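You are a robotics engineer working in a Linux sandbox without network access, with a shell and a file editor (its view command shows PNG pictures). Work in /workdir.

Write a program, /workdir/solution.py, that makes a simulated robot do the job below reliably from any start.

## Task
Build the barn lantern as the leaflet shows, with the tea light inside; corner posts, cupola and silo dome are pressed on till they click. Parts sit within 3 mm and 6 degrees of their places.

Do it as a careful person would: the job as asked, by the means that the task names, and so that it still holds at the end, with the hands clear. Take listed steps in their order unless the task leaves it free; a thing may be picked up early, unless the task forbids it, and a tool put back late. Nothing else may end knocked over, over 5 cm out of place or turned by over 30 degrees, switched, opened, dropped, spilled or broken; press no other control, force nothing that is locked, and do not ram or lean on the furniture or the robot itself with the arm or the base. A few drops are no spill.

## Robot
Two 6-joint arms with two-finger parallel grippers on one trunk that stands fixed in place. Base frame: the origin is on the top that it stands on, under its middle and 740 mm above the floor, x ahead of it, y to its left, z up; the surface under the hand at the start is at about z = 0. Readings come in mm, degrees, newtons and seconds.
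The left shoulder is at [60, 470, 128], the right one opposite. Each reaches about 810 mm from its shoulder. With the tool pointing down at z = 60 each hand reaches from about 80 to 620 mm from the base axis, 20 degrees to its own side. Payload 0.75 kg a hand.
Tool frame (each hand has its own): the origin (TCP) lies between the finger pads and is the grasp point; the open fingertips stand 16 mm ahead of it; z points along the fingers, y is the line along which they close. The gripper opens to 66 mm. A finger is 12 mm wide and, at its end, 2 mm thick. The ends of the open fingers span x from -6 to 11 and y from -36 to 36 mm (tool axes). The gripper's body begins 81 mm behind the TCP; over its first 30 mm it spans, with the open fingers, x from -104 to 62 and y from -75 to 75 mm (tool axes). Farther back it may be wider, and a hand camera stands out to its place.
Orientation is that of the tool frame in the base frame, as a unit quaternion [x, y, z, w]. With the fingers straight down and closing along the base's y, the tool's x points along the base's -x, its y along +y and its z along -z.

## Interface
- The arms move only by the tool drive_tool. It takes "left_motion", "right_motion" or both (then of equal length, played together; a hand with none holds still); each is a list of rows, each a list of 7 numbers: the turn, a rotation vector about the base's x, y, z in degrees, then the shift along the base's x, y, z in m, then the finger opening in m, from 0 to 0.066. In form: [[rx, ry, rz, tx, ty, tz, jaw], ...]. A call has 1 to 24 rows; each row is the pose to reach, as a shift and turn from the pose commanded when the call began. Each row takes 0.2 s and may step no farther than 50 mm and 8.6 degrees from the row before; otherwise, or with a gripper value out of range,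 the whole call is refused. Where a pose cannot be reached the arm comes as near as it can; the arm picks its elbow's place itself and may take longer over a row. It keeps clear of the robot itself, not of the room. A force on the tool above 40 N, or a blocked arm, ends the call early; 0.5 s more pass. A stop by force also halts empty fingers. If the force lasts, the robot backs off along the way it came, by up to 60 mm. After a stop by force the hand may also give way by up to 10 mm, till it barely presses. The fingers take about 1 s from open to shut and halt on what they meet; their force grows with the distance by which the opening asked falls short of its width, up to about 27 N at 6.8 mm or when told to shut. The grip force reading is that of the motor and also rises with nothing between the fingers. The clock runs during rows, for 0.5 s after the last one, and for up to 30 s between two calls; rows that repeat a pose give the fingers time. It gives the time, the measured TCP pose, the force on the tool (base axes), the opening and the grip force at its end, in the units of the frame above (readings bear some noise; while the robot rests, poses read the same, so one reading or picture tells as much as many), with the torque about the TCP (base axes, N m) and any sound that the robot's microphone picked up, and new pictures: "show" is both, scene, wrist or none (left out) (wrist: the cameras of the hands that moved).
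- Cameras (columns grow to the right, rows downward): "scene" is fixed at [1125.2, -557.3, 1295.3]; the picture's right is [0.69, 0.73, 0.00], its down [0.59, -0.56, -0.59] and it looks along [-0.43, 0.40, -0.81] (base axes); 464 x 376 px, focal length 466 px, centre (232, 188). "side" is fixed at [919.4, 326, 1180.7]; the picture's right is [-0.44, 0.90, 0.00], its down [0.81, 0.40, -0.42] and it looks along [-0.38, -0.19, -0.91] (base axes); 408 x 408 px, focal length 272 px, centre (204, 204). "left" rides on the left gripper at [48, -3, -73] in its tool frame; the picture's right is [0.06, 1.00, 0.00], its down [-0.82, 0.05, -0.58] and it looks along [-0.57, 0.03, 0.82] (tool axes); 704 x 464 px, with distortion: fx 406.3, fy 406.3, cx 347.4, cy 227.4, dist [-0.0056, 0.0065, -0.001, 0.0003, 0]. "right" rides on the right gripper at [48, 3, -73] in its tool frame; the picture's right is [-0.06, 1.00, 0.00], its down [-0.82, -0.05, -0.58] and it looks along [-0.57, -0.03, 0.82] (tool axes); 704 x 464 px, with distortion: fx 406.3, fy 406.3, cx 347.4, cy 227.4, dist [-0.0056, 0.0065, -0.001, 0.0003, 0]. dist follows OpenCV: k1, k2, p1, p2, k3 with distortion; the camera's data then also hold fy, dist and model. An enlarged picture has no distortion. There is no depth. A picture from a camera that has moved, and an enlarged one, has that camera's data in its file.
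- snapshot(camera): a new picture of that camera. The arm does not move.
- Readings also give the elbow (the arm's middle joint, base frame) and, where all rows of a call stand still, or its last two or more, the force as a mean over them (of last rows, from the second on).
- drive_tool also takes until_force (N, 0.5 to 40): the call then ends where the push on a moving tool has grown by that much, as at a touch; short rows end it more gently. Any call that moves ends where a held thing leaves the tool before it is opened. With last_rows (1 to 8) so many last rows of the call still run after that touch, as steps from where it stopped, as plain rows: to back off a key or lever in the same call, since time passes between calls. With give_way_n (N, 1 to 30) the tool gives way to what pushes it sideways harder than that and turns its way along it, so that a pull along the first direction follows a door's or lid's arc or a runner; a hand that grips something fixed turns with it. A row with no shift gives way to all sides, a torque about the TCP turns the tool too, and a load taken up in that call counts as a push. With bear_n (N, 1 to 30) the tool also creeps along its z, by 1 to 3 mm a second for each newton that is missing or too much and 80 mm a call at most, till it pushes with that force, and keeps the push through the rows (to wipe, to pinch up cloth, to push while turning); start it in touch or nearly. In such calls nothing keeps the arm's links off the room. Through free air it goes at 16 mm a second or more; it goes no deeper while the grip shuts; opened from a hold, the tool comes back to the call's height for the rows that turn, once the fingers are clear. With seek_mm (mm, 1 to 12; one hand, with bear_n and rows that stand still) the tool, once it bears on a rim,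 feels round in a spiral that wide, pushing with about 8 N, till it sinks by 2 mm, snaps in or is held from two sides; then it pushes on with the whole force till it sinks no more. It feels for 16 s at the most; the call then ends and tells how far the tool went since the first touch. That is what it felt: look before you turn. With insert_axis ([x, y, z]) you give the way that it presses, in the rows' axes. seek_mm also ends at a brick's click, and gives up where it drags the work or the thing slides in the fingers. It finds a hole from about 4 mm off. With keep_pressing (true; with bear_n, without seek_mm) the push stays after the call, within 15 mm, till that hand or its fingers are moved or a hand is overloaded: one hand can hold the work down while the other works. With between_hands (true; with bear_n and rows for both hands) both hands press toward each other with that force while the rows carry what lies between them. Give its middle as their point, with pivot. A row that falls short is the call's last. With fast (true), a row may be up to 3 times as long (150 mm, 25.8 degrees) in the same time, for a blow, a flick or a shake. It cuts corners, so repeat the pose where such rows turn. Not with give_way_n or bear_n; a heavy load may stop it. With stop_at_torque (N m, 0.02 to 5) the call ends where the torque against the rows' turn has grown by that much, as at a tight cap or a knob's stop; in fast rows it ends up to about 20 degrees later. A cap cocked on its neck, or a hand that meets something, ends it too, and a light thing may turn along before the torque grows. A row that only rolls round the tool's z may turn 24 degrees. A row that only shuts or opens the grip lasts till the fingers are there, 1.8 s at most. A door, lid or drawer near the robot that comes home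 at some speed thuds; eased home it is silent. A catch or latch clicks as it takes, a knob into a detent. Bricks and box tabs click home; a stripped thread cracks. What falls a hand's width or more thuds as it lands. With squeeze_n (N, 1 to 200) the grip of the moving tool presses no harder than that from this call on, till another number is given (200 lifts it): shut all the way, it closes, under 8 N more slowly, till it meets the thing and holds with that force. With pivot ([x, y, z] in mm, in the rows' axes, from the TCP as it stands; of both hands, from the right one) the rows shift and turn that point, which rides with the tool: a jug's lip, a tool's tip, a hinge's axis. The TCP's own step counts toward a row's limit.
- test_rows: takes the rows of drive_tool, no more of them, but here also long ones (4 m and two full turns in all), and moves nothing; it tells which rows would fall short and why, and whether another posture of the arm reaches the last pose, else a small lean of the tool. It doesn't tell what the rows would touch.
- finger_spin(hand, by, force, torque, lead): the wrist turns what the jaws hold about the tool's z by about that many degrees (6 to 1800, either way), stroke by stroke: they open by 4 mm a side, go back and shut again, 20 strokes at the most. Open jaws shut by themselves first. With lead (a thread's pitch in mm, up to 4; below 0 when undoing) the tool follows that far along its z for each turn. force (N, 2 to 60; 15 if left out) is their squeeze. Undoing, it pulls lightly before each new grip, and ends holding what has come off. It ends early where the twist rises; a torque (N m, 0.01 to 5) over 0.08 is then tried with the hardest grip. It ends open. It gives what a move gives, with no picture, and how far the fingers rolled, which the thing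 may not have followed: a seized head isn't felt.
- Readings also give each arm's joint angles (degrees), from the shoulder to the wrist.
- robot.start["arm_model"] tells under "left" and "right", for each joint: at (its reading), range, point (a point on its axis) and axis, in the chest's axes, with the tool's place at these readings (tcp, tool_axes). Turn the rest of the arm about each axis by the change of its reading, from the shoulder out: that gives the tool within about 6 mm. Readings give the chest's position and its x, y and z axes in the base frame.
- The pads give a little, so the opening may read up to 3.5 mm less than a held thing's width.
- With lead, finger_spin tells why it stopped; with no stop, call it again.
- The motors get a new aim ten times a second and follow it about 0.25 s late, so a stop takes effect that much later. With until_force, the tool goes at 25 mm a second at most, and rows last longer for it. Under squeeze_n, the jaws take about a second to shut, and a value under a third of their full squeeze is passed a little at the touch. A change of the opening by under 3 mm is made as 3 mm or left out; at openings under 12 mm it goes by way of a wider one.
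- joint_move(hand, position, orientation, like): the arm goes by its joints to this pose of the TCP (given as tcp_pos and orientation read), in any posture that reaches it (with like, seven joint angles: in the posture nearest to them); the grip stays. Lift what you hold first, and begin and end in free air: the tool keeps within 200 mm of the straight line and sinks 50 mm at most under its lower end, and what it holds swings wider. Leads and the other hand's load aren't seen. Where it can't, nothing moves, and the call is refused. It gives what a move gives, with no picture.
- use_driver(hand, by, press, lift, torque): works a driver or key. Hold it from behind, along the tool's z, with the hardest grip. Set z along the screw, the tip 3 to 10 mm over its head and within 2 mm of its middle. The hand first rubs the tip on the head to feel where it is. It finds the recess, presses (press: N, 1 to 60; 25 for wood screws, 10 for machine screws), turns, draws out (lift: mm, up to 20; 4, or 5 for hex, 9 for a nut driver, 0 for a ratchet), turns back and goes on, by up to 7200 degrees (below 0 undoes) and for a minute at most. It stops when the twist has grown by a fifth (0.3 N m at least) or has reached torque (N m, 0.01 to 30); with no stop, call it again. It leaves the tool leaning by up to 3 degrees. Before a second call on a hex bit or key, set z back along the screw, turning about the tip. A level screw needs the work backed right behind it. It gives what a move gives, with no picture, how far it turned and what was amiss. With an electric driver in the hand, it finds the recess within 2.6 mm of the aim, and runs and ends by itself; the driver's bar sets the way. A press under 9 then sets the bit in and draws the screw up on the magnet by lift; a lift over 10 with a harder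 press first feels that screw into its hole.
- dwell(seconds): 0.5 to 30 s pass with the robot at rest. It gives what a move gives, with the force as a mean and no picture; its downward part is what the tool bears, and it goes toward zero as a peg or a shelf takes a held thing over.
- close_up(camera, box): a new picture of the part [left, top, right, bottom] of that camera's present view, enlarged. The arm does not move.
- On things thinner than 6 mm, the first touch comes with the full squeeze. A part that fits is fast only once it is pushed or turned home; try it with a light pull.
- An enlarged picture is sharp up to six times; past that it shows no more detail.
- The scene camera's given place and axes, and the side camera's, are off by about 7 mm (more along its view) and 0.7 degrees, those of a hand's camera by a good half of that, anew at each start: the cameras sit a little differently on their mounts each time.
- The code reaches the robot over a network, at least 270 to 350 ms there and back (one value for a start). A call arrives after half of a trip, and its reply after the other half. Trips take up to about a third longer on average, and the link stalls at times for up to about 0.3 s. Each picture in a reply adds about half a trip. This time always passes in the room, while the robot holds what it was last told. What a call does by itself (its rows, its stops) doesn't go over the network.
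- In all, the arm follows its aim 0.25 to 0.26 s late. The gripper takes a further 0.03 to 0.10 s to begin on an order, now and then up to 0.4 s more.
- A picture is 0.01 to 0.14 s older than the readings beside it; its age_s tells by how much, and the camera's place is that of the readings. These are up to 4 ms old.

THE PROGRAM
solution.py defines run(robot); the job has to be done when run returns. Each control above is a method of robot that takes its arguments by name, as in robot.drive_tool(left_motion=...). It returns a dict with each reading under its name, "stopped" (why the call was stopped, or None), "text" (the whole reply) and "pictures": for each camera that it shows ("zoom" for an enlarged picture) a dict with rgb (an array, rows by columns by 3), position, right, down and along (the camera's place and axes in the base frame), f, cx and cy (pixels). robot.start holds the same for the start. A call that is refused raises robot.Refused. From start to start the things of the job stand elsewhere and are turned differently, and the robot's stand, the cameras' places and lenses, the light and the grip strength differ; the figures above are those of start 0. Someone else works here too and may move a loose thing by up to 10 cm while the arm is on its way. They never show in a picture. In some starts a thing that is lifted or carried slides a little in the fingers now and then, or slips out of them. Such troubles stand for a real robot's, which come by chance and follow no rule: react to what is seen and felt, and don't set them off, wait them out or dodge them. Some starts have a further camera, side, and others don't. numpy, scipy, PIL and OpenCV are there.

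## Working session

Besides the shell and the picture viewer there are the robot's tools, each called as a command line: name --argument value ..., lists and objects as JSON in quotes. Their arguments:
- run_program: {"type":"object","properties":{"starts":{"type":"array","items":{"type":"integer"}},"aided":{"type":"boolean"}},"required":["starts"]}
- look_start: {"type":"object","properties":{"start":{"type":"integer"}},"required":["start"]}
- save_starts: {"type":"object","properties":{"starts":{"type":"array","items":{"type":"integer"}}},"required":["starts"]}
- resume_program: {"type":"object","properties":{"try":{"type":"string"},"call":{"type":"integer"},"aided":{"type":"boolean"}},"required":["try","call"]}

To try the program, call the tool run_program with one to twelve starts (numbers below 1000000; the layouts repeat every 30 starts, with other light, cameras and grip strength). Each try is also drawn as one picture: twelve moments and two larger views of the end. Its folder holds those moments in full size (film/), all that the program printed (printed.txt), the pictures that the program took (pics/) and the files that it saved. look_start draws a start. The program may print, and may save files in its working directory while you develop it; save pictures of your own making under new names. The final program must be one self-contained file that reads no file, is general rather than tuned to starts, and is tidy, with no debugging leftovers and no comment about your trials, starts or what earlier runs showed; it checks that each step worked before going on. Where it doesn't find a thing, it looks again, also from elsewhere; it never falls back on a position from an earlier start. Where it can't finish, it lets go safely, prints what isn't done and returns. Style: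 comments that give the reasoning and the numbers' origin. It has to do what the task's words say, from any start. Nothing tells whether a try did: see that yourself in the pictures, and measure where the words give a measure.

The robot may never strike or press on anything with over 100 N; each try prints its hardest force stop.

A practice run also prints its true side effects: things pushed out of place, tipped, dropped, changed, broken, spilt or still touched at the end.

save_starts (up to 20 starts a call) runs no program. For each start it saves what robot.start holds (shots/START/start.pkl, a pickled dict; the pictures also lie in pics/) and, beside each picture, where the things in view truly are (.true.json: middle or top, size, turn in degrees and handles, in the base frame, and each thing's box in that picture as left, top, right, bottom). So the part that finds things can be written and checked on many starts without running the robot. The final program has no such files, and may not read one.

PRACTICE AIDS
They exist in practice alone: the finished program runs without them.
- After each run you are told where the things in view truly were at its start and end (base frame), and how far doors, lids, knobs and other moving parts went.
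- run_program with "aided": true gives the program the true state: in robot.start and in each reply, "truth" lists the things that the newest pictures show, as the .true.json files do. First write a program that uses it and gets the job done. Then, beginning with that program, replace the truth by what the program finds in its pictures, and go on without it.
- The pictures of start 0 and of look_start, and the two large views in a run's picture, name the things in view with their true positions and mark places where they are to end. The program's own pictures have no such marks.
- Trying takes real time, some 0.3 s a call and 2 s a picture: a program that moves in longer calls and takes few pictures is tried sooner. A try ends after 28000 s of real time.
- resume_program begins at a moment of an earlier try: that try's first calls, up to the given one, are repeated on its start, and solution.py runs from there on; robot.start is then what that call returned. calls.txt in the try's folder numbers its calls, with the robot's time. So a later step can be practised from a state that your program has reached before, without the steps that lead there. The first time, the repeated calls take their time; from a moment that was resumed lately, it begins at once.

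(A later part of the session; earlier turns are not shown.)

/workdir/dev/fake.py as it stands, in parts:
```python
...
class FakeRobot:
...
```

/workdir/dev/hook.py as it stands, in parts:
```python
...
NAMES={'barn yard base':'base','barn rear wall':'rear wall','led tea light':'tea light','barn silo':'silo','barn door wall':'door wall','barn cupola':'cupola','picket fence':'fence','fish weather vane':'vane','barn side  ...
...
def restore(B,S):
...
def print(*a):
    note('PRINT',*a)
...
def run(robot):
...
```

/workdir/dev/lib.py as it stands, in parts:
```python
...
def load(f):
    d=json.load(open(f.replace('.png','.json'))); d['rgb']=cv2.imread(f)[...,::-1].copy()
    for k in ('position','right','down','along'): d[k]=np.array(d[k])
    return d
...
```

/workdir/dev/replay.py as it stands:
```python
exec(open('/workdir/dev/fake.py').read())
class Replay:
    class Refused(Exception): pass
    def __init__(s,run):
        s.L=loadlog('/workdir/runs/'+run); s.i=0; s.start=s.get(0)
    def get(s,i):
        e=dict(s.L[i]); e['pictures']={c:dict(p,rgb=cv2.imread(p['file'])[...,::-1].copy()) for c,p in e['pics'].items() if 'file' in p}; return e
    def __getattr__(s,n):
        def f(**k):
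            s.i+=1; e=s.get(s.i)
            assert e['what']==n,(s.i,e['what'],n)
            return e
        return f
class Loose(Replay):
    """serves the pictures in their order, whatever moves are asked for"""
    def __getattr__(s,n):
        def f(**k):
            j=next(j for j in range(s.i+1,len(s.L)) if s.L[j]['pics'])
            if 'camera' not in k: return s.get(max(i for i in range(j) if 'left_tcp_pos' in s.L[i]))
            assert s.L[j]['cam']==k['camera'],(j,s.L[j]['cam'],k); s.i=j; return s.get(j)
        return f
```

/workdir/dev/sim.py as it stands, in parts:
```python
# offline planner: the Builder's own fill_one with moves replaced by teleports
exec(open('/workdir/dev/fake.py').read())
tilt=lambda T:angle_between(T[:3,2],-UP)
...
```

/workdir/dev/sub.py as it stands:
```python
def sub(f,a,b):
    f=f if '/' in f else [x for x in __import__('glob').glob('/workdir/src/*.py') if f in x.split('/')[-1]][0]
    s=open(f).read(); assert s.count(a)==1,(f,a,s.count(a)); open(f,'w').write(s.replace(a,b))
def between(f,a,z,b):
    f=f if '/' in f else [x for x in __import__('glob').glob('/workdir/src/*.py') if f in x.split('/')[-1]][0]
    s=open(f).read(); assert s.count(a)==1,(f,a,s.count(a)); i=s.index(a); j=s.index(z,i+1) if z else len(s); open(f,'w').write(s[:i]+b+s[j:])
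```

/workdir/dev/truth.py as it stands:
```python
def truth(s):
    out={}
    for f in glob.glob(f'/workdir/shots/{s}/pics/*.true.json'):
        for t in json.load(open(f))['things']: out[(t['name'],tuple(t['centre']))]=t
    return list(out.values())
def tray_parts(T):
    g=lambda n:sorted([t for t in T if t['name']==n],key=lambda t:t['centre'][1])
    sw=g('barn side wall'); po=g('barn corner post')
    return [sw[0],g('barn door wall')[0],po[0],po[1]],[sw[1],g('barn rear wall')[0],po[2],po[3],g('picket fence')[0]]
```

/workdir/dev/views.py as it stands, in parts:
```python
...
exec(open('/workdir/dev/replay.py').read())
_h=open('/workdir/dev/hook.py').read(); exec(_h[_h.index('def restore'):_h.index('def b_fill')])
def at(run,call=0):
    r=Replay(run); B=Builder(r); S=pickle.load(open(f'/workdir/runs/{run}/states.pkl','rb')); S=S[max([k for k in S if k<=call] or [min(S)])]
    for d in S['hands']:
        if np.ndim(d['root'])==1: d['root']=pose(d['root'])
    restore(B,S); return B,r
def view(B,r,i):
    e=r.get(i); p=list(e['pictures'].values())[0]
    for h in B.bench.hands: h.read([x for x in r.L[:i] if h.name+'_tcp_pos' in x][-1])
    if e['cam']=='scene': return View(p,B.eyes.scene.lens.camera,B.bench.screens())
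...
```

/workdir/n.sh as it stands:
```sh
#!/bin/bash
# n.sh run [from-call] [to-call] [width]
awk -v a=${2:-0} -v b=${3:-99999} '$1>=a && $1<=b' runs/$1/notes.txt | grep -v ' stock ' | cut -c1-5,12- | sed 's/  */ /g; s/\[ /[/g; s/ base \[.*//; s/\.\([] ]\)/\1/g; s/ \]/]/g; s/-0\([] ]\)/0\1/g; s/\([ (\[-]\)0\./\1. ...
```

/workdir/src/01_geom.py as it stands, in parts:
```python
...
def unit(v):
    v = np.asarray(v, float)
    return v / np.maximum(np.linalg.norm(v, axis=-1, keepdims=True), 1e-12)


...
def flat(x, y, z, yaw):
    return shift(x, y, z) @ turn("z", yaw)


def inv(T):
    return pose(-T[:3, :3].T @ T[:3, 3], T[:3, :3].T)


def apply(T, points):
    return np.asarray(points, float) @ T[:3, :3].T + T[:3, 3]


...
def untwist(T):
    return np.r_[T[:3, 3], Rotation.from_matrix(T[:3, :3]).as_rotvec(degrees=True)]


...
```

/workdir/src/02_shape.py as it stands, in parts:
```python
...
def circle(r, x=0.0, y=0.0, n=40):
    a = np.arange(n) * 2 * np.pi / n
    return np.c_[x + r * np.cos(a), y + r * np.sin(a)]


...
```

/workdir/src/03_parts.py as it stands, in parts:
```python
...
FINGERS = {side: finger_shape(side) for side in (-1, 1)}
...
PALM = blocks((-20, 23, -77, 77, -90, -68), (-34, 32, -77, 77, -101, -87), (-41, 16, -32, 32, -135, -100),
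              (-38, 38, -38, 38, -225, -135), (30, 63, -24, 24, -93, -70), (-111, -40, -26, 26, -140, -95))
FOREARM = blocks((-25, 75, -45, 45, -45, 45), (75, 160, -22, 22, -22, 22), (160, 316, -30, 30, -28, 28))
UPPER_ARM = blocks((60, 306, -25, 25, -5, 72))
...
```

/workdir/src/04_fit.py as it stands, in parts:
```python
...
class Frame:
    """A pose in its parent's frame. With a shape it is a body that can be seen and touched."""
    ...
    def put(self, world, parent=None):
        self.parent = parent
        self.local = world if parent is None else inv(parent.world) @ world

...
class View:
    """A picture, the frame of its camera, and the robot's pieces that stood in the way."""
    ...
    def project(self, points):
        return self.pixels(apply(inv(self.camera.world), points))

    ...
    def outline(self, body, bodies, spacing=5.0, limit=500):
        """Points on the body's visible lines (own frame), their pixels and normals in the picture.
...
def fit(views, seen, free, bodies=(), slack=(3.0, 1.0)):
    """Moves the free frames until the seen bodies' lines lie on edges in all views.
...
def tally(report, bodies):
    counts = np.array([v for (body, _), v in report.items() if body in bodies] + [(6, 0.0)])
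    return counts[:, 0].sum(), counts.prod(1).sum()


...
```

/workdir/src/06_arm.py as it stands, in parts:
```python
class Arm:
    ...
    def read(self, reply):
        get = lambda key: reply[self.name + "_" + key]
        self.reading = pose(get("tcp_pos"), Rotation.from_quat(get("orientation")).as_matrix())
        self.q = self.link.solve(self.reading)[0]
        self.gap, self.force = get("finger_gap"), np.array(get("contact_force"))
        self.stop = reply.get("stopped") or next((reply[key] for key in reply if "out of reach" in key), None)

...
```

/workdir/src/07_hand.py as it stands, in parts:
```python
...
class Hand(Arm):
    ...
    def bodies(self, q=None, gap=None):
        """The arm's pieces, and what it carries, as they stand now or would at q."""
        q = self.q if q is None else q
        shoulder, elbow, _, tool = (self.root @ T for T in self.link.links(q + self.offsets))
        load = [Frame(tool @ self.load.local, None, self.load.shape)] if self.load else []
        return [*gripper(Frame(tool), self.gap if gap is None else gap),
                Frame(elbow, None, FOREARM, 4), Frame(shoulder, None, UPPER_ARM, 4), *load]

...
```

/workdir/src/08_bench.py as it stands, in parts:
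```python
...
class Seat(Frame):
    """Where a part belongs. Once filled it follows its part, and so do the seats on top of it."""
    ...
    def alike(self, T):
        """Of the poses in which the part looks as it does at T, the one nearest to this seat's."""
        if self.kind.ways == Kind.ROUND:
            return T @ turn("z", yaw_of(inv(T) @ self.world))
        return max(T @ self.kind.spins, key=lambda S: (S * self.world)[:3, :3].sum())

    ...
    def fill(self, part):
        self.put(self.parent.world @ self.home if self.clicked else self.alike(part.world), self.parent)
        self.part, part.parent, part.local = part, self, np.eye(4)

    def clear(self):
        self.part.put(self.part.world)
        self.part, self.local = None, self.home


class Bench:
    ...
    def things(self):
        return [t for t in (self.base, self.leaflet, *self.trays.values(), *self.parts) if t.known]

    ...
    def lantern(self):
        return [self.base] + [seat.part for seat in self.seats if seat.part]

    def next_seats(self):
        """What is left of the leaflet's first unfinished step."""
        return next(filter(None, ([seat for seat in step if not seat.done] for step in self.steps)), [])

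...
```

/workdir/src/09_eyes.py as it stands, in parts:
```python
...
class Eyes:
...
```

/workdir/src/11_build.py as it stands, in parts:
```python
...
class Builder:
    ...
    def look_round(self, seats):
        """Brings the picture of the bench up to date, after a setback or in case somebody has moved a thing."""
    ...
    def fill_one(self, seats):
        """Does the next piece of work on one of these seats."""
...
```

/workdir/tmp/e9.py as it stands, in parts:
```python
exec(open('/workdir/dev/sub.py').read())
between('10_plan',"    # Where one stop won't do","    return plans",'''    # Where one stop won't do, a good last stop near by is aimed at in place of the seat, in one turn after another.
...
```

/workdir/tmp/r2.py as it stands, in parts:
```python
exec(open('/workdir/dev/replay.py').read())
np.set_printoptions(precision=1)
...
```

```bash
cd /workdir && r=021_start13; a=$(grep -m1 'CARRY fence' runs/$r/notes.txt | awk '{print $1}'); ./n.sh $r $a 99999 170 | sed 's/ tilt [0-9]*\/[0-9a-zA-Z]*//' | head -32
```

```text
1191 gauge fence ag .95 v4 t1 chg [-1.5 .2 -1.1 .3 -.2 -.2] err [10.7 -9.9 -1.5]
1191 CARRY fence left cost 2.21 slant 25 from [470 251 27] to [437 59 26] 
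1204 picked fence gap 2.90 off [-.1 .9 -1.7]
1218 gauge fence ag .94 v6 t1 chg [0 .1 1 0 -.2 -.2] err [6.9 -10.4 -.5] seat [.2 -1.2 20.7 .1 -.3 .7]
1221 gauge fence ag .92 v2 t1 chg [.7 -.4 .4 .7 .8 .5] err [7.4 -12.4 .5] seat [-.4 -2.2 11.7 -.8 .7 -.3]
1230 sink (-.5 -.7 11.7) (.3 -.5 11.0) ..2. (1.4 -.8 8.1) (1.4 -.8 8.2 p1) (1.3 -.7 8.2 p2) (1.3 -.8 8.2 p2) f5
1238 sink (-.4 -.0 10.4) (.1 .2 8.3) (-.2 -.2 7.8) (-.1 -.3 7.8) (.1 -.4 7.9 p1) (.5 -.4 7.8 p2) (.6 -.6 7.8 p2) f7
1241 gauge fence ag .88 v2 t3 chg [3.5 -.8 -3.4 .5 .4 .3] err [7.8 -12.7 2.5] seat [-2.1 0 14.7 -.5 .3 -.2]
1253 sink (.6 -.8 12.1) (.7 -.9 12.3) (.6 -.8 12.2) (.7 -.8 12.1 p1) (.9 -.8 12.2 p2) (1.1 -.9 12.3 p2) f8
1264 sink (.9 -.1 12.4) (.9 -.4 12.4) (.8 -.8 12.3) (.9 -.9 12.1 p1) (1.1 -1.2 12.1 p2) (1.3 -1.2 11.9 p2) f5
1267 gauge fence FAILED ag .58 v2 t20 chg [0 0 0 0 0 0] err [8.7 -13.3 4.6] seat [-.7 -.9 11.8 0 .1 0]
1273 sink (.6 -.4 11.7) (.8 -.4 12.0) (1.1 -.8 11.9) (1.3 -1.3 11.9 p1) (.8 -1.1 11.6 p2) (1.0 -1.0 11.7 p2) f9
1280 sink (.6 -.2 11.3) (1.1 -.2 11.7) (.6 .2 11.6) (.6 .3 11.7 p1) (.5 .2 11.7 p2) (.5 .2 11.7 p2) f6
1283 gauge fence FAILED ag .56 v2 t20 chg [0 0 0 0 0 0] err [8.6 -13.2 4.3] seat [.6 0 11.5 -.1 -.1 -.2]
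1288 sink (-.0 .6 11.5) (.3 .4 11.8) (.6 .4 11.8) (.4 -.1 11.5 p1) (.4 -.4 11.5 p2) (.4 -.4 11.5 p2) f8
1294 sink (.4 .5 11.2) (.8 .4 11.4) (.9 .1 11.4) (1.0 -.6 10.8 p1) (.9 -.6 10.8 p2) (.8 -.8 10.8 p2) f9
1305 gauge fence FAILED ag .65 v6 t20 chg [0 0 0 0 0 0] err [8.5 -14.4 5] seat [.3 .2 20.2 .3 0 -.3]
1305 PRINT Setback: the fence is not to be seen in the fingers.
1316 PRINT Setback: the base is not to be seen.
1326 PRINT Setback: the base is not to be seen.
1326 STEP fence 1
1363 sink (.0 .0 223.6) (.4 .4 217.6) ..32. (1.8 .5 4.2) (4.0 1.0 3.4 p1) (3.6 .9 3.2 p1) (3.1 .8 2.5 p2) f11
1377 PRINT Setback: the base is not to be seen.
1378 STEP fence 1
1387 PRINT Setback: the base is not to be seen.
1388 STEP fence 1
1397 PRINT Setback: the base is not to be seen.
1398 STEP fence 1
1407 PRINT Setback: the base is not to be seen.
1408 STEP fence 1
1417 PRINT Setback: the base is not to be seen.
1418 STEP fence 1
```

```bash
cd /workdir && ls runs/021_start13 | grep fence; python3 -c "
import cv2,numpy as np
a=cv2.imread('runs/021_start13/ov_1191_fence.jpg'); b=cv2.imread('runs/021_start13/ov_1305_fence.jpg')
cv2.imwrite('tmp/m.jpg',np.vstack([a,b[:,:1408]]))"
```

```text
ov_1191_fence.jpg
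ov_1218_fence.jpg
ov_1221_fence.jpg
ov_1241_fence.jpg
ov_1267_fence.jpg
ov_1283_fence.jpg
ov_1305_fence.jpg
```

View /workdir/tmp/m.jpg

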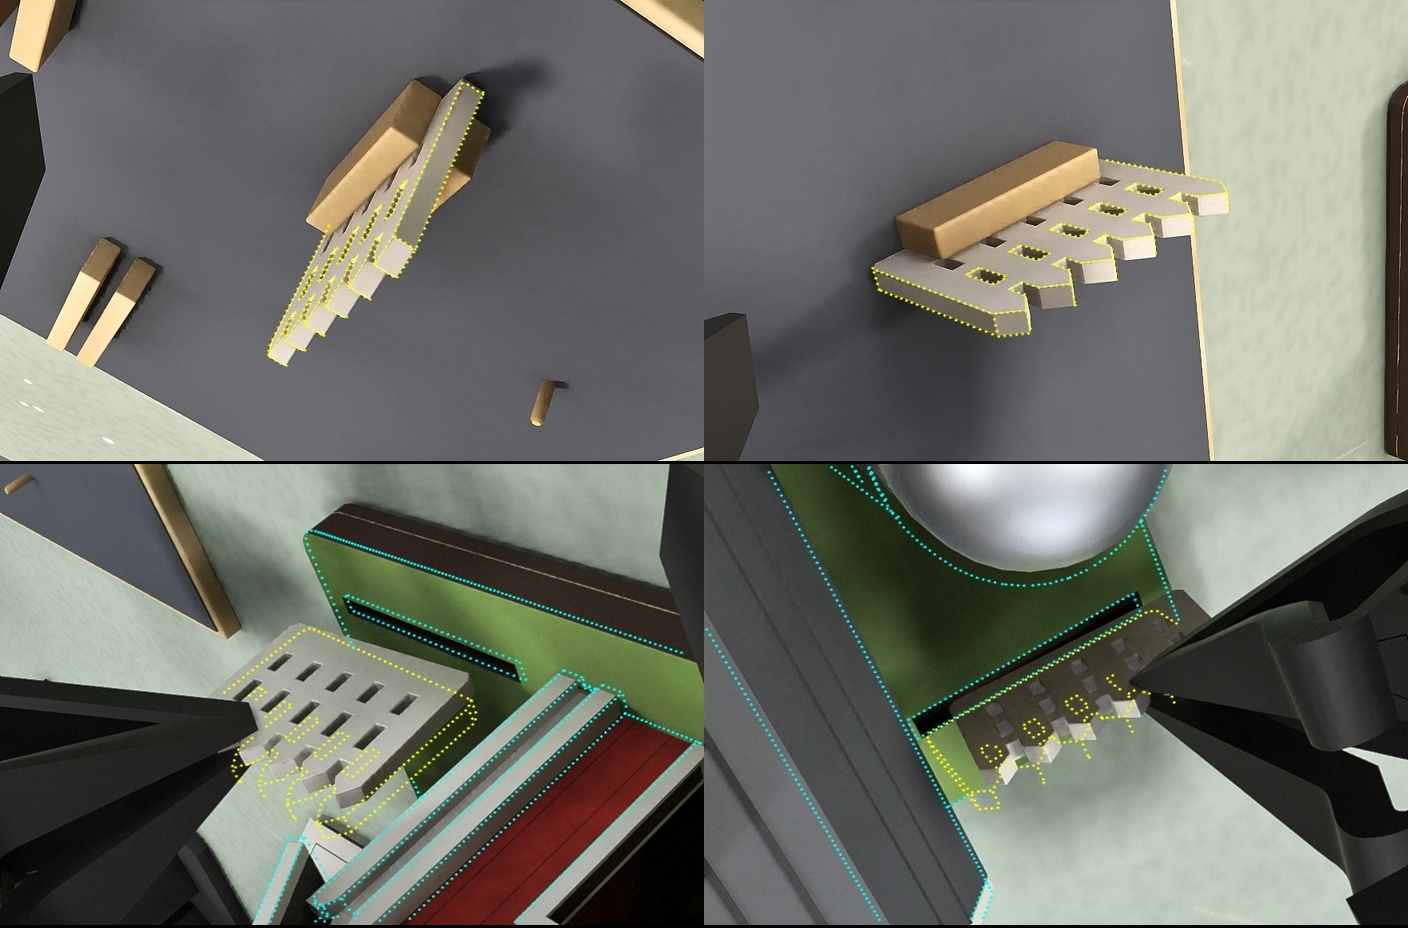

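```bash
cd /workdir && cat dev/lib.py dev/fake.py | head -80; python3 - <<'E'
import pickle
L=pickle.load(open('/workdir/runs/021_start13/log.pkl','rb'))
for t in L[1303]['truth']: print(t)
E
```

```text
import glob,sys,pickle,json,os,time
for _f in sorted(glob.glob('/workdir/src/*.py')): exec(compile(open(_f).read(),_f,'exec'),globals())
np.set_printoptions(precision=2,suppress=True,linewidth=200)
def load(f):
    d=json.load(open(f.replace('.png','.json'))); d['rgb']=cv2.imread(f)[...,::-1].copy()
    for k in ('position','right','down','along'): d[k]=np.array(d[k])
    return d
def loadlog(run):
    """log entries with their pictures"""
    L=pickle.load(open(run+'/log.pkl','rb'))
    files=sorted(glob.glob(run+'/pics/*.png')); js=[(f,json.load(open(f.replace('.png','.json')))) for f in files]; used=set()
    for e in L:
        for c,p in e['pics'].items():
            for f,j in js:
                if f not in used and f.endswith(c+'.png') and np.allclose(j['position'],p['position']) and abs(j['cx']-p['cx'])<.01 and abs(j['cy']-p['cy'])<.01 and abs(j.get('age_s',0)-p.get('age_s',0))<1e-6:
                    p['file']=f; used.add(f); break
    return L
def tcp(e,h): return pose(e[h+'_tcp_pos'],Rotation.from_quat(e[h+'_orientation']).as_matrix())
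def draw(view,seen,bodies=(),s=1.0,col=(0,255,255),spacing=4):
    im=cv2.resize(view.rgb[...,::-1],None,fx=s,fy=s,interpolation=cv2.INTER_CUBIC)
    for b in seen:
        P,uv,n=view.outline(b,bodies,spacing,2000)
        for u in (uv+.5)*s-.5: cv2.circle(im,tuple(int(round(a*16)) for a in u),10,col,-1,cv2.LINE_AA,4)
    return im
sys.path.insert(0,'/workdir'); from mont import mont
def plot(series,w=500,h=260,title=''):
    """series: list of (x,y,mode)"""
    im=np.full((h,w,3),255,'u1'); X=np.concatenate([np.asarray(s[0],float) for s in series]); Y=np.concatenate([np.asarray(s[1],float) for s in series])
    x0,x1,y0,y1=X.min(),X.max()+1e-9,Y.min(),Y.max()+1e-9; cols=[(200,0,0),(0,0,220),(0,150,0),(200,0,200),(0,160,200),(0,0,0)]
    for i,s in enumerate(series):
        P=np.c_[45+(np.asarray(s[0])-x0)/(x1-x0)*(w-55),h-20-(np.asarray(s[1])-y0)/(y1-y0)*(h-35)].round().astype(int)
        if len(s)<3: cv2.polylines(im,[P],0,cols[i%6],1,cv2.LINE_AA)
        for p in P: cv2.circle(im,tuple(p.tolist()),2,cols[i%6],-1)
    for f in np.linspace(0,1,5):
        cv2.putText(im,'%.3g'%(y0+f*(y1-y0)),(0,int(h-17-f*(h-35))),0,.35,(0,0,0)); cv2.putText(im,'%.3g'%(x0+f*(x1-x0)),(int(35+f*(w-65)),h-4),0,.35,(0,0,0))
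    cv2.putText(im,title,(w//2-40,11),0,.4,(0,0,0)); return im
def hulls(view,bodies,im=None,s=1.0,col=(0,255,255)):
    if im is None: im=cv2.resize(view.rgb[...,::-1],None,fx=s,fy=s,interpolation=cv2.INTER_CUBIC)
    for b in bodies:
        for p in b.shape.pieces: cv2.polylines(im,[cv2.convexHull((np.clip(view.project(apply(b.world,p)),-3000,3000)*s).astype(np.int32))],1,col,1,cv2.LINE_AA)
    return im
exec(open('/workdir/dev/lib.py').read()); exec(open('/workdir/dev/truth.py').read())
NAMES={'barn rear wall':'rear wall','led tea light':'tea light','barn silo':'silo','barn door wall':'door wall','barn cupola':'cupola','picket fence':'fence','fish weather vane':'vane','barn side wall':'side wall','silo dome':'dome','barn corner post':'post','barn roof':'roof'}
class FakeRobot:
    def __init__(s,n): s.start=pickle.load(open(f'/workdir/shots/{n}/start.pkl','rb'))
def fake_bench(n,seed=0):
    rng=np.random.default_rng(seed*100+n); r=FakeRobot(n); b=Bench(r); T=truth(n)
    for h in b.hands: h.q=h.rest.copy(); h.frame.local=h.tool
    t=[t for t in T if 'base' in t['name']][0]; b.base.local=flat(*t['centre'][:2],0,t['yaw']); b.base.known=True
    for side,ts in zip((-1,1),tray_parts(T)):
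        w=ts[0]; b.trays[side].local=flat(*w['centre'][:2],FELT,w['yaw'])@inv(tray_layout(side)[0][1]); b.trays[side].known=True
    for t in T:
        if t['name'] in NAMES:
            p=[p for p in b.parts if p.name==NAMES[t['name']] and not p.known][0]; p.known=True
            R=turn('z',t['yaw']+180*(p.name=='vane'))
            if t['tilt']>2: R=turn('z',rng.uniform(0,360))@turn('x' if p.name=='vane' else 'y',t['tilt']) if p.name!='roof' else R
            p.local=pose(t['centre'])@R@pose(-p.shape.middle)
    p=r.start['pictures']['scene']; v=View(p,Frame(camera_pose(p))); fl=[15,15,.01,.01,.01,5]
    e=search([v],b.base,[turn('z',yaw_of(b.base.local))],b.base.local[:3,3]+lattice(steps(60,6),steps(60,6),[0]),fl,[],6)[0][2][:3,3]-b.base.local[:3,3]
    b.leaflet.local=pose(-e)@search([v],b.leaflet,[turn('z',y) for y in steps(30,3)],lattice(290+steps(130,7),steps(220,7),[0]),fl,[],6,250)[0][2]; b.leaflet.known=True
    return b
def plan_view(b,extra=(),s=.5):
    im=np.full((int(800*s),int(1300*s),3),255,'u1')
    for bodies,col in ((b.things(),(0,0,0)),(extra,(0,0,255))):
        for t in bodies:
            for p in t.shape.pieces:
                P=apply(t.world,p); cv2.polylines(im,[cv2.convexHull((np.c_[650-P[:,1],780-P[:,0]]*s*8).astype(np.int32))],1,col,1,cv2.LINE_AA,3)
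    return im
{'name': 'barn yard base', 'centre': [391.0, 0.0, 7.0], 'size': [196.0, 136.0, 14.0], 'yaw': 98.0, 'tilt': 0, 'foot_top_z': [0.0, 15.0]}
{'name': 'led tea light', 'centre': [394.0, -28.0, 24.0], 'size': [38.0, 38.0, 37.0], 'yaw': 90.0, 'tilt': 0, 'foot_top_z': [6.0, 43.0]}
{'name': 'barn side wall', 'centre': [401.0, -69.0, 47.0], 'size': [83.0, 4.0, 64.0], 'yaw': 8.0, 'tilt': 0, 'foot_top_z': [15.0, 79.0]}
{'name': 'barn side wall', 'centre': [390.0, 14.0, 47.0], 'size': [83.0, 4.0, 64.0], 'yaw': -172.0, 'tilt': 0, 'foot_top_z': [15.0, 79.0]}
{'name': 'barn door wall', 'centre': [441.0, -22.0, 67.0], 'size': [98.0, 4.0, 104.0], 'yaw': 98.0, 'tilt': 0, 'foot_top_z': [15.0, 119.0]}
{'name': 'barn rear wall', 'centre': [350.0, -34.0, 67.0], 'size': [98.0, 4.0, 104.0], 'yaw': 98.0, 'tilt': 0, 'foot_top_z': [15.0, 119.0]}
{'name': 'barn roof', 'centre': [396.0, -28.0, 107.0], 'size': [113.0, 118.0, 69.0], 'yaw': -82.0, 'tilt': 0, 'foot_top_z': [73.0, 142.0]}
{'name': 'fish weather vane', 'centre': [396.0, -28.0, 173.0], 'size': [45.0, 10.0, 30.0], 'yaw': 100.0, 'tilt': 0, 'foot_top_z': [158.0, 188.0]}
{'name': 'barn silo', 'centre': [361.0, 59.0, 55.0], 'size': [42.0, 42.0, 99.0], 'yaw': -35.0, 'tilt': 0, 'foot_top_z': [6.0, 105.0]}
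{'name': 'picket fence', 'centre': [429.0, 73.0, 41.0], 'size': [56.0, 4.0, 39.0], 'yaw': -82.0, 'tilt': 6, 'foot_top_z': [19.0, 64.0]}
{'name': 'barn corner post', 'centre': [355.0, -76.0, 42.0], 'size': [14.0, 14.0, 73.0], 'yaw': -172.0, 'tilt': 0, 'foot_top_z': [6.0, 79.0]}
{'name': 'barn corner post', 'centre': [435.0, 20.0, 42.0], 'size': [14.0, 14.0, 73.0], 'yaw': 98.0, 'tilt': 0, 'foot_top_z': [6.0, 79.0]}
{'name': 'barn corner post', 'centre': [447.0, -63.0, 42.0], 'size': [14.0, 14.0, 73.0], 'yaw': -172.0, 'tilt': 0, 'foot_top_z': [6.0, 79.0]}
{'name': 'barn corner post', 'centre': [344.0, 8.0, 42.0], 'size': [14.0, 14.0, 73.0], 'yaw': 98.0, 'tilt': 0, 'foot_top_z': [6.0, 79.0]}
{'name': 'barn cupola', 'centre': [396.0, -28.0, 152.0], 'size': [28.0, 28.0, 37.0], 'yaw': 80.0, 'tilt': 0, 'foot_top_z': [134.0, 171.0]}
{'name': 'silo dome', 'centre': [361.0, 59.0, 109.0], 'size': [45.0, 43.0, 23.0], 'yaw': 38.0, 'tilt': 0, 'foot_top_z': [98.0, 121.0]}
```

```bash
cd /workdir && rm -rf tmp/src021 && cp -r src tmp/src021 && mkdir -p data/cases && cat > dev/mkcases.py <<'E'
# mkcases.py SRC run: replays a run with its own code and saves the inputs of gauge and check_base
import sys
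_s=open('/workdir/dev/lib.py').read().replace('/workdir/src/',sys.argv[1]+'/'); exec(_s)
_s=open('/workdir/dev/replay.py').read(); exec(_s[_s.index('class Replay'):])
run_=sys.argv[2]; r=Replay(run_); C=[]
def vdump(v,b):
    sh={id(FINGERS[-1]):'F-',id(FINGERS[1]):'F+',id(PALM):'P',id(FOREARM):'A',id(UPPER_ARM):'U'}
    return dict(pic={k:x for k,x in v.picture.items() if k!='rgb'},cam=id(v.camera),local=v.camera.local,tool=v.camera.parent and v.camera.parent.local,screens=[(s.world,sh[id(s.shape)],s.grow) for s in v.screens])
def dump(kind,b,views,part=None,seat=None,guesses=()):
    T=[]
    for e in r.L[r.i-len(views)+1:r.i+1] if len(views)<3 else r.L[r.i-4:r.i+1]:
        if e['pics'] and e.get('truth'): T=e['truth']+[t for t in T if t['name'] not in [u['name'] for u in e['truth']]]
    C.append(dict(kind=kind,run=run_,call=r.i,views=[vdump(v,b) for v in views],truth=T,things=[(t.world,t.known) for t in (b.base,b.leaflet,*b.trays.values(),*b.parts)],
      seats=[(b.parts.index(x.part),x.clicked,x.local) if x.part else None for x in b.seats],hands=[dict(offsets=h.offsets,root=h.root,q=h.q,gap=h.gap,m=h.mount.local,load=h.load and b.parts.index(h.load)) for h in b.hands],
      part=part and b.parts.index(part),seat=seat and (b.seats.index(seat) if seat.parent else seat.world),guesses=list(guesses)))
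_g=Eyes.gauge
def gauge(s,views,part,seat=None,guesses=()):
    dump('gauge',s.bench,views,part,seat,guesses); return _g(s,views,part,seat,guesses)
Eyes.gauge=gauge
_i=Eyes.inspect
def inspect(s,hand,bodies):
    v=_i(s,hand,bodies)
    if bodies[0] is s.bench.base: dump('base',s.bench,v)
    return v
Eyes.inspect=inspect
Builder.finish=lambda s:None
try: run(r)
except (AssertionError,IndexError) as e: print('diverged',e)
pickle.dump(C,open(f'/workdir/data/cases/{run_}.pkl','wb')); print(run_,len(C),r.i,len(r.L))
E
(for s in 13 19 4 14 6 16 1 15; do echo 021_start$s; done | OMP_NUM_THREADS=1 xargs -P2 -n1 python3 dev/mkcases.py /workdir/tmp/src021 > tmp/mk.log 2>&1 &) ; sleep 420; cat tmp/mk.log
```

```text
diverged (765, 'drive_tool', 'close_up')
021_start13 47 765 1439
Setback: the side wall doesn't go into its seat.
Setback: the base is not to be seen.
Setback: the base is not to be seen.
Setback: the base is not to be seen.
Setback: the base is not to be seen.
Setback: the base is not to be seen.
Setback: the base is not to be seen.
Setback: no hand can take the side wall to its seat.
Setback: no hand can take the side wall to its seat.
Setback: no hand can take the side wall to its seat.
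Giving up: the side wall can't be fitted.
021_start19 58 854 855
```

```bash
cd /workdir && pkill xargs; pkill -f mkcases; python3 - <<'E'
exec(open('dev/sub.py').read())
between('dev/mkcases.py','Builder.finish=lambda','pickle.dump(C','''_h=open('/workdir/dev/hook.py').read(); exec(_h[_h.index('def restore'):_h.index('def b_fill')])
SS=pickle.load(open(f'/workdir/runs/{run_}/states.pkl','rb'))
for n,S in SS.items():
    B=Builder(r); restore(B,S); r.i=n
    try:
        seats=B.bench.next_seats(); B.base_to_move=len(B.bench.lantern())==1; B.look_round(seats); B.fill_one(seats)
    except (AssertionError,IndexError) as e: print('diverged',n,e)
    except Setback as e: pass
''')
E
(for s in 13 4 14 6 16 1 15; do echo 021_start$s; done | OMP_NUM_THREADS=1 xargs -P2 -n1 python3 dev/mkcases.py /workdir/tmp/src021 > tmp/mk.log 2>&1 &) 
cat > dev/cases.py <<'E'
exec(open('/workdir/dev/fake.py').read())
NAMES['barn yard base']='base'
def cases(*runs): return [c for r in runs for f in sorted(glob.glob(f'/workdir/data/cases/{r}.pkl')) for c in pickle.load(open(f,'rb'))]
_B=Builder(FakeRobot(0))
def setup(c):
    B=_B; b=B.bench; sh={'F-':FINGERS[-1],'F+':FINGERS[1],'P':PALM,'A':FOREARM,'U':UPPER_ARM}
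    for t,(T,k) in zip((b.base,b.leaflet,*b.trays.values(),*b.parts),c['things']): t.put(T); t.known=k; t.doubted=False
    for x,i in zip(b.seats,c['seats']):
        x.part,x.clicked,x.local=None,False,x.home
        if i: x.clicked=i[1]; x.fill(b.parts[i[0]])
    for h,d in zip(b.hands,c['hands']):
        h.offsets,h.root,h.q,h.gap=d['offsets'],d['root'],d['q'],d['gap']; h.mount.local=d['m']; h.frame.local=h.tool; h.load=None
        if d['load'] is not None: h.load=b.parts[d['load']]; h.load.put(h.load.world,h.frame)
    cams={}; V=[]
    for v in c['views']:
        cam=cams.setdefault(v['cam'],Frame(v['local'],None if v['tool'] is None else Frame(v['tool'])))
        V.append(View(dict(v['pic'],rgb=cv2.imread(v['pic']['file'])[...,::-1].copy()),cam,[Frame(T,None,sh[k],g) for T,k,g in v['screens']]))
    part=None if c['part'] is None else b.parts[c['part']]; s=c['seat']
    seat=None if s is None else b.seats[s] if np.ndim(s)==0 else Seat(part.name,None,s,entry=8)
    return B,V,part,seat
def tr_of(c,p):
    L=[t for t in c['truth'] if NAMES.get(t['name'])==p.name]
    return min(L,key=lambda t:np.linalg.norm(p.middle-t['centre'])) if L else None
def relerr(c,b,p):
    tb,tp=tr_of(c,b.base),tr_of(c,p)
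    if not(tb and tp): return np.full(3,np.nan)
    return apply(inv(b.base.world),p.middle)-apply(inv(flat(*tb['centre'][:2],0,tb['yaw'])),tp['centre'])
def show(V,seen,bodies,f='/workdir/tmp/m.jpg',s=1.0):
    ims=[]
    for v in V:
        im=np.zeros((464,704,3),'u1'); im[:v.size[1],:v.size[0]]=v.rgb[:464,:704,::-1]
        for b in seen:
            for u in v.outline(b,bodies,6,2000)[1]: cv2.circle(im,tuple(int(round(a*16)) for a in u),12,(0,255,255) if b is seen[0] else (255,255,0),-1,cv2.LINE_AA,4)
        ims.append(im)
    im=cv2.resize(np.hstack(ims),None,fx=s,fy=s,interpolation=cv2.INTER_AREA)
    if f: cv2.imwrite(f,im)
    return im
E
sleep 400; cat tmp/mk.log
```

```text
Traceback (most recent call last):
  File "/workdir/dev/mkcases.py", line 31, in <module>
    seats=B.bench.next_seats(); B.base_to_move=len(B.bench.lantern())==1; B.look_round(seats); B.fill_one(seats)
                                                                                               ~~~~~~~~~~^^^^^^^
  File "/workdir/tmp/src021/11_build.py", line 219, in fill_one
    plan = self.bring_to_hand(plan)
  File "/workdir/tmp/src021/11_build.py", line 189, in bring_to_hand
    if not self.eyes.check_part(bench.free_hand(part.middle) if plan.cost > AWKWARD else plan.hand, part):
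           ~~~~~~~~~~~~~~~~~~~~^^^^^^^^^^^^^^^^^^^^^^^^^^^^^^^^^^^^^^^^^^^^^^^^^^^^^^^^^^^^^^^^^^^^^^^^^^
  File "/workdir/tmp/src021/09_eyes.py", line 315, in check_part
    part.doubted = not self.gauge(self.inspect(hand, [part]), part)
                                  ~~~~~~~~~~~~^^^^^^^^^^^^^^
  File "/workdir/dev/mkcases.py", line 22, in inspect
    v=_i(s,hand,bodies)
  File "/workdir/tmp/src021/09_eyes.py", line 255, in inspect
    if views := self.close_looks(looker, bodies, elevations=(30, 45, 60, 75)):
                ~~~~~~~~~~~~~~~~^^^^^^^^^^^^^^^^^^^^^^^^^^^^^^^^^^^^^^^^^^^^^
  File "/workdir/tmp/src021/09_eyes.py", line 247, in close_looks
    views += self.look_at(hand, bodies)
             ~~~~~~~~~~~~^^^^^^^^^^^^^^
  File "/workdir/tmp/src021/09_eyes.py", line 262, in look_at
    return hand.look(centre, (1000, np.linalg.norm(corners - centre, axis=1).max() + 8))
           ~~~~~~~~~^^^^^^^^^^^^^^^^^^^^^^^^^^^^^^^^^^^^^^^^^^^^^^^^^^^^^^^^^^^^^^^^^^^^
  File "/workdir/tmp/src021/07_hand.py", line 183, in look
    pictures = [self.camera.take(point, half) for half in halves]
                ~~~~~~~~~~~~~~~~^^^^^^^^^^^^^
  File "/workdir/tmp/src021/07_hand.py", line 40, in take
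    return self.robot.snapshot(camera=self.name)["pictures"][self.name]
           ~~~~~~~~~~~~~~~~~~~~~~~~~~~~~~~~~~~~~~~~~~~~~~~~~^^^^^^^^^^^
KeyError: 'right'
diverged 123 (125, 'drive_tool', 'close_up')
diverged 716 (721, 'drive_tool', 'close_up')
diverged 870 (880, 'snapshot', 'drive_tool')
diverged 882 (884, 'drive_tool', 'close_up')
diverged 891 (893, 'drive_tool', 'close_up')
diverged 900 (902, 'drive_tool', 'close_up')
diverged 908 (910, 'drive_tool', 'close_up')
diverged 916 (918, 'drive_tool', 'close_up')
diverged 924 (926, 'drive_tool', 'close_up')
diverged 932 (934, 'drive_tool', 'close_up')
021_start14 36 934 941
diverged 732 (741, 'snapshot', 'drive_tool')
diverged 744 (746, 'drive_tool', 'close_up')
Setback: the door wall doesn't go into its seat.
Setback: the base is not to be seen.
diverged 1118 (1119, 'drive_tool', 'close_up')
diverged 1178 (1180, 'drive_tool', 'close_up')
diverged 1228 (1230, 'drive_tool', 'close_up')
021_start4 61 1265 1268
diverged 359 (362, 'drive_tool', 'close_up')
diverged 480 (483, 'drive_tool', 'close_up')
diverged 985 (990, 'drive_tool', 'close_up')
diverged 1107 (1113, 'drive_tool', 'close_up')
diverged 1146 (1152, 'drive_tool', 'close_up')
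diverged 1185 (1191, 'drive_tool', 'close_up')
diverged 1226 (1232, 'drive_tool', 'close_up')
diverged 1267 (1273, 'drive_tool', 'close_up')
diverged 1309 (1315, 'drive_tool', 'close_up')
021_start6 57 1315 1350
diverged 338 (341, 'drive_tool', 'close_up')
diverged 1049 (1055, 'drive_tool', 'close_up')
diverged 1077 (1082, 'drive_tool', 'close_up')
diverged 1155 (1161, 'drive_tool', 'close_up')
diverged 1196 (1202, 'drive_tool', 'close_up')
diverged 1235 (1241, 'drive_tool', 'close_up')
diverged 1275 (1281, 'drive_tool', 'close_up')
diverged 1316 (1322, 'drive_tool', 'close_up')
021_start16 61 1322 1358
```

```bash
cd /workdir && sed -i 's/except (AssertionError,IndexError) as e/except (AssertionError,IndexError,KeyError) as e/' dev/mkcases.py && OMP_NUM_THREADS=1 python3 dev/mkcases.py /workdir/tmp/src021 021_start13 | tail -12; tail -3 tmp/mk.log; ls -la data/cases; ./n.sh 021_start4 700 1010 200 | grep -v sink | sed 's/ tilt [0-9]*\/[0-9a-zA-Z]*//' | head -40
```

```text
diverged 185 'right'
diverged 762 (765, 'drive_tool', 'close_up')
Setback: the fence is not to be seen in the fingers.
Setback: the base is not to be seen.
diverged 1326 (1327, 'drive_tool', 'close_up')
diverged 1378 (1380, 'drive_tool', 'close_up')
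diverged 1388 (1390, 'drive_tool', 'close_up')
diverged 1398 (1400, 'drive_tool', 'close_up')
diverged 1408 (1410, 'drive_tool', 'close_up')
diverged 1418 (1420, 'drive_tool', 'close_up')
diverged 1428 (1430, 'drive_tool', 'close_up')
021_start13 79 1430 1439
diverged 604 (607, 'drive_tool', 'close_up')
021_start1 64 1162 1181
021_start15 74 1154 1172
total 7032
drwxr-xr-x 2 agent agent    4096 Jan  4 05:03 .
drwxr-xr-x 6 agent agent    4096 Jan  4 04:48 ..
-rw-r--r-- 1 agent agent  971675 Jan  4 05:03 021_start1.pkl
-rw-r--r-- 1 agent agent 1189972 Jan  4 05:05 021_start13.pkl
-rw-r--r-- 1 agent agent  535732 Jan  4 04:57 021_start14.pkl
-rw-r--r-- 1 agent agent 1112221 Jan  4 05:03 021_start15.pkl
-rw-r--r-- 1 agent agent  883205 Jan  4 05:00 021_start16.pkl
-rw-r--r-- 1 agent agent  778005 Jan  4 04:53 021_start19.pkl
-rw-r--r-- 1 agent agent  874761 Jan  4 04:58 021_start4.pkl
-rw-r--r-- 1 agent agent  832372 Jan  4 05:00 021_start6.pkl
 701 gauge rear wall ag .89 v6 t1 chg [.8 0 -.5 0 .1 .1] err [2.5 -4.9 -.5] seat [-.3 0 77.2 -.3 0 0]
 704 gauge rear wall ag .97 v2 t1 chg [-.5 -.2 .4 -.2 -.2 -.1] err [1.8 -3.8 -.4] seat [-.6 .2 67.3 -.3 .4 .1]
 725 gauge rear wall ag .92 v2 t1 chg [-1.6 .1 -.1 -.3 -.7 .5] err [1.3 -2.6 -1.4] seat [-2.2 .4 -.7 0 .5 -.3]
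 732 gauge rear wall ag .95 v4 t1 chg [-.2 -1.1 .6 -.3 -.2 .6] err [2.2 -4.8 -1] seat [-.8 .2 -.3 .1 .2 .2]
 732 DONE rear wall [-.8 .2 -.3 .1 .2 .2]
 732 STEP door wall 1
 742 PRINT Setback: the base is not to be seen.
 744 STEP door wall 1
 752 base at [413 -39 7] -72 chg [8.7 .1 0 0 0 .1] err [4.1 -12.5 .1]
 762 base at [417 -44 7] -72 chg [6.8 1.6 0 0 0 0] err [7.7 -18.5 .2]
 778 PRINT Setback: something keeps the fingers from the base.
 779 STEP door wall 1
 789 gauge door wall ag .95 v4 t1 chg [-.3 -.3 -.6 .1 .2 -.3] err [-1.6 -4.3 -.6]
 789 CARRY door wall right cost .04 slant 5 from [439 -388 59] to [364 -32 66] 
 803 picked door wall gap 2.80 off [.4 -.3 1.4]
 819 gauge door wall ag .92 v6 t1 chg [.1 .1 -1.5 .1 -.4 .1] err [1.6 -4.5 -.4] seat [2.4 .1 79.4 -.2 .2 -.1]
 822 gauge door wall ag .89 v2 t1 chg [.5 .7 -.4 -.3 .7 .1] err [1.7 -5.1 .1] seat [2.8 -.3 69.9 -.5 -.6 -.3]
 841 gauge door wall ag .87 v2 t1 chg [-.6 -.3 -.5 .1 .2 .1] err [1 -4.6 .6] seat [.8 0 68.3 0 0 .3]
 865 gauge door wall ag .87 v2 t1 chg [.9 -.3 -1.3 .1 2.7 -.1] err [1.7 -5.9 .9] seat [5.2 -.5 68.6 -.1 -2.9 0]
 885 gauge door wall ag .87 v2 t1 chg [-.1 .2 0 .1 1.1 -.1] err [1.8 -5.5 1] seat [1.2 -.8 67.7 -.2 -1.1 .2]
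 917 gauge door wall ag .93 v6 t1 chg [-.1 -.4 1.4 -.2 1.8 -.1] err [1.4 -4.9 -.3] seat [3.9 -.9 77.4 -.2 -1.8 .4]
 920 gauge door wall ag .86 v2 t1 chg [-.1 .2 -.3 .1 .1 .3] err [1.4 -4.4 .5] seat [1.5 -.3 68.2 -.1 0 -.1]
 943 gauge door wall ag .87 v2 t1 chg [-.4 -.1 -1.1 -.1 3 .1] err [1.4 -5 1.1] seat [3.3 .2 69.8 .1 -2.8 -.1]
 963 gauge door wall ag .87 v2 t1 chg [-.2 .3 .4 .2 1.1 -.1] err [1.2 -4.3 .5] seat [1.3 .3 67.2 .4 -.9 .2]
 987 gauge door wall ag .89 v2 t1 chg [.1 0 -.1 -.2 1.9 .1] err [1.8 -4.6 .5] seat [3.6 -.9 67.3 -.2 -1.9 -.1]
```

```bash
cd /workdir && cat > dev/bench.py <<'E'
# bench.py tag pattern: runs gauge on the saved cases
exec(open('/workdir/dev/cases.py').read())
import inspect as _insp, multiprocessing as mp
SH=[]; _ag=agreement
def agreement(*a):
    SH.append((a[1:],_ag(*a))); return SH[-1][1]
def one(c):
    B,V,part,seat=setup(c); b=B.bench; t=time.process_time(); SH.clear(); e0=relerr(c,b,part); b0=b.base.world
    try:
        if 'guesses' in _insp.signature(Eyes.gauge).parameters: r=B.eyes.gauge(V,part,seat,c['guesses'])
        else: r=B.eyes.gauge(V,part,seat)
    except Setback as e: r='EXC'
    t=time.process_time()-t; e=relerr(c,b,part); db=untwist(inv(b0)@b.base.world)[[0,1,5]]; rel=untwist(inv(seat.world)@seat.alike(part.world))
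    rep=fit(V,[part]+b.lantern(),{part:(.001,)*6},b.things(),(.6,))
    return dict(run=c['run'][9:],call=c['call'],name=part.name,held=part.parent is not None,nv=len(V),r=r,e0=e0,e=e,db=db,t=t,ag=_ag(rep,part),n=tally(rep,[part])[0],al=_ag(rep,*b.lantern()),nl=tally(rep,b.lantern())[0],rel=rel)
def line(o): return '%2s %4d %-9s %s v%d %-5s ag %.2f n%4d lan %.2f n%4d e0 %s e %s base %s z %.1f %.0fs'%(o['run'],o['call'],o['name'],'H' if o['held'] else '-',o['nv'],o['r'],o['ag'],o['n'],o['al'],o['nl'],o['e0'].round(0),o['e'].round(1),o['db'].round(1),o['rel'][2],o['t'])
if __name__=='__main__':
    C=[c for c in cases(sys.argv[2]) if c['kind']=='gauge' and c['seat'] is not None and np.ndim(c['seat'])==0]
    if len(sys.argv)>3: C=[c for c in C if eval(sys.argv[3],dict(c,name=_B.bench.parts[c['part']].name))]
    with mp.Pool(2) as p: O=p.map(one,C,4)
    pickle.dump(O,open(f'/workdir/tmp/bench_{sys.argv[1]}.pkl','wb'))
    E=np.array([o['e'] for o in O]); print(len(O),'cases, cpu %.0f'%sum(o['t'] for o in O),'median',np.nanmedian(np.abs(E),0))
    for o in O:
        if not o['r'] or o['r']=='EXC' or np.abs(o['e']).max()>2.4 or o['al']<.7 or len(O)<25: print(' '.join(line(o).split()))
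E
OMP_NUM_THREADS=1 timeout 570 python3 dev/bench.py old '021*'
```

```text
Traceback (most recent call last):
  File "/workdir/dev/bench.py", line 2, in <module>
    exec(open('/workdir/dev/cases.py').read())
    ~~~~^^^^^^^^^^^^^^^^^^^^^^^^^^^^^^^^^^^^^^
  File "<string>", line 4, in <module>
  File "/workdir/src/11_build.py", line 11, in __init__
    self.troubles = Setback, robot.Refused
                             ^^^^^^^^^^^^^
AttributeError: 'FakeRobot' object has no attribute 'Refused'
```

```bash
cd /workdir && sed -i 's/^class FakeRobot:/class FakeRobot:\n    Refused=ValueError/' dev/fake.py && OMP_NUM_THREADS=1 timeout 570 python3 dev/bench.py old '021*'
```

```text
332 cases, cpu 210 median [0.44 0.43 0.44]
1 1094 dome H v2 True ag 0.95 n 188 lan 0.92 n1180 e0 [-2. 1. 2.] e [-2.5 0.6 2.5] base [0.3 0. 0. ] z 1.8 0s
13 1241 fence H v2 True ag 0.88 n 237 lan 0.78 n1697 e0 [-1. -1. -2.] e [-3. -0.6 2.5] base [ 0.4 -1.5 0.2] z 14.7 1s
13 1267 fence H v2 False ag 0.24 n 234 lan 0.58 n1662 e0 [-4. -1. 5.] e [-3.7 -1.4 4.6] base [0. 0. 0.] z 11.8 7s
13 1283 fence H v2 False ag 0.26 n 242 lan 0.60 n1658 e0 [-3. -0. 4.] e [-3.5 -0.4 4.3] base [0. 0. 0.] z 11.5 7s
13 1305 fence H v6 False ag 0.33 n 948 lan 0.46 n3303 e0 [-5. -0. 5.] e [-4.7 -0.1 5. ] base [0. 0. 0.] z 20.2 18s
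15 1147 fence H v2 True ag 0.94 n 297 lan 0.83 n1288 e0 [ 1. 0. -1.] e [ 2.8 0.9 -1.2] base [-0.1 -0.2 0.1] z -2.0 0s
19 624 side wall H v2 True ag 0.88 n 77 lan 0.92 n1621 e0 [ 1. 0. -1.] e [1.7 0.3 3.3] base [-0. 0. -0.] z 4.0 1s
19 662 side wall H v2 True ag 0.89 n 75 lan 0.92 n1595 e0 [-0. -0. -1.] e [ 0.9 -0.3 3. ] base [-0.1 0.1 0. ] z 3.7 1s
19 694 side wall H v2 True ag 0.88 n 81 lan 0.92 n1604 e0 [ 1. 1. -1.] e [2.1 0.3 3.6] base [ 0.2 0.1 -0.1] z 4.4 1s
4 602 side wall - v4 True ag 0.95 n 571 lan 0.90 n2409 e0 [-0. 2. 0.] e [ 0.2 2.4 -0.9] base [-0.2 0. 0. ] z -0.2 0s
4 819 door wall H v6 True ag 0.92 n1128 lan 0.47 n3675 e0 [-14. -2. -2.] e [-12.9 -0.3 -0.4] base [-1.6 -1.2 0. ] z 79.3 1s
4 822 door wall H v2 True ag 0.89 n 381 lan 0.47 n1533 e0 [-13. 0. -0.] e [-12.1 0.2 0.1] base [-0.6 -0.5 0.2] z 69.8 0s
4 841 door wall H v2 True ag 0.88 n 379 lan 0.47 n1528 e0 [-12. -1. -0.] e [-10.7 -1. 0.6] base [-1.8 0.4 -0.3] z 68.3 0s
4 865 door wall H v2 True ag 0.88 n 373 lan 0.50 n1549 e0 [-12. -1. -0.] e [-9.5 -0. 0.9] base [ 0.2 -0.5 0.2] z 68.6 0s
4 885 door wall H v2 True ag 0.87 n 375 lan 0.52 n1534 e0 [-10. 0. 1.] e [-9.7 -0. 1. ] base [-0.2 0.2 0. ] z 67.7 0s
4 917 door wall H v6 True ag 0.93 n1154 lan 0.50 n3459 e0 [-11. -0. 1.] e [-9.7 -0.3 -0.3] base [-0.8 0.2 0.1] z 77.4 1s
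4 920 door wall H v2 True ag 0.86 n 435 lan 0.50 n1506 e0 [-10. 0. 0.] e [-9.7 -0.3 0.5] base [-0.4 0.1 -0.1] z 68.2 0s
4 943 door wall H v2 True ag 0.87 n 428 lan 0.51 n1517 e0 [-11. -1. -0.] e [-9.4 -0.3 1. ] base [ 0.3 -0.2 0.1] z 69.8 0s
4 963 door wall H v2 True ag 0.87 n 430 lan 0.51 n1510 e0 [-11. -0. 1.] e [-9.7 -0.5 0.5] base [-0.3 0.3 -0.1] z 67.2 0s
4 987 door wall H v2 True ag 0.89 n 431 lan 0.52 n1495 e0 [-10. 0. 0.] e [-8.9 0.2 0.5] base [-0.4 -0.2 0.1] z 67.3 0s
4 1019 door wall H v6 True ag 0.91 n1142 lan 0.49 n3448 e0 [-10. 0. 0.] e [-8.4 1.3 -0.6] base [-1.1 -0.7 -0.2] z 77.1 1s
4 1022 door wall H v2 True ag 0.87 n 431 lan 0.54 n1485 e0 [-9. 1. 0.] e [-9.5 -0. 0.5] base [1.3 0.6 0.2] z 68.2 0s
4 1040 door wall H v2 True ag 0.88 n 423 lan 0.52 n1522 e0 [-10. -0. -2.] e [-8.8 -0.1 -0. ] base [-0. -0.1 -0.1] z 67.7 0s
4 1061 door wall H v2 True ag 0.87 n 421 lan 0.52 n1515 e0 [-10. -0. 1.] e [-9.5 -0.9 0.8] base [0.3 0.6 0. ] z 69.5 0s
4 1082 door wall H v2 True ag 0.85 n 427 lan 0.52 n1504 e0 [-9. -0. 0.] e [-8.8 0.2 0. ] base [-0. -0.5 -0.1] z 66.7 0s
```

```bash
cd /workdir && cat > tmp/a.py <<'E'
exec(open('/workdir/dev/cases.py').read())
ims=[]
for c in cases('021*'):
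    if c['kind']=='gauge' and _B.bench.parts[c['part']].name=='fence' and len(c['views'])==6 and c['call']!=1305:
        B,V,part,seat=setup(c); B.eyes.gauge(V,part,seat)
        for v in V[1::2]:
            e=apply(inv(part.world),v.eye); 
            if abs(unit(e)[1])<.45: continue
            X,Z=np.meshgrid(np.arange(-32,32,.1),np.arange(43,-4,-.1)); P=np.c_[X.ravel(),np.full(X.size,2*np.sign(e[1])),Z.ravel()]
            uv=v.project(apply(part.world,P)).reshape(*X.shape,2).astype('f4'); im=cv2.remap(v.rgb[...,::-1],uv,None,cv2.INTER_CUBIC)
            for z in range(0,41,5): cv2.line(im,(0,430-10*z),(25,430-10*z),(0,255,255)); cv2.putText(im,str(z),(0,427-10*z),0,.4,(0,255,255)); im[430-10*z,::8]=(0,255,255)
            for x in range(-30,31,10): im[::8,320+10*x]=(0,255,255)
            cv2.putText(im,str(unit(e).round(2)),(200,15),0,.5,(0,0,255)); ims.append(im)
print(len(ims)); cv2.imwrite('tmp/m.jpg',np.hstack(ims[:3]))
E
OMP_NUM_THREADS=1 python3 tmp/a.py
```

```text
4
```

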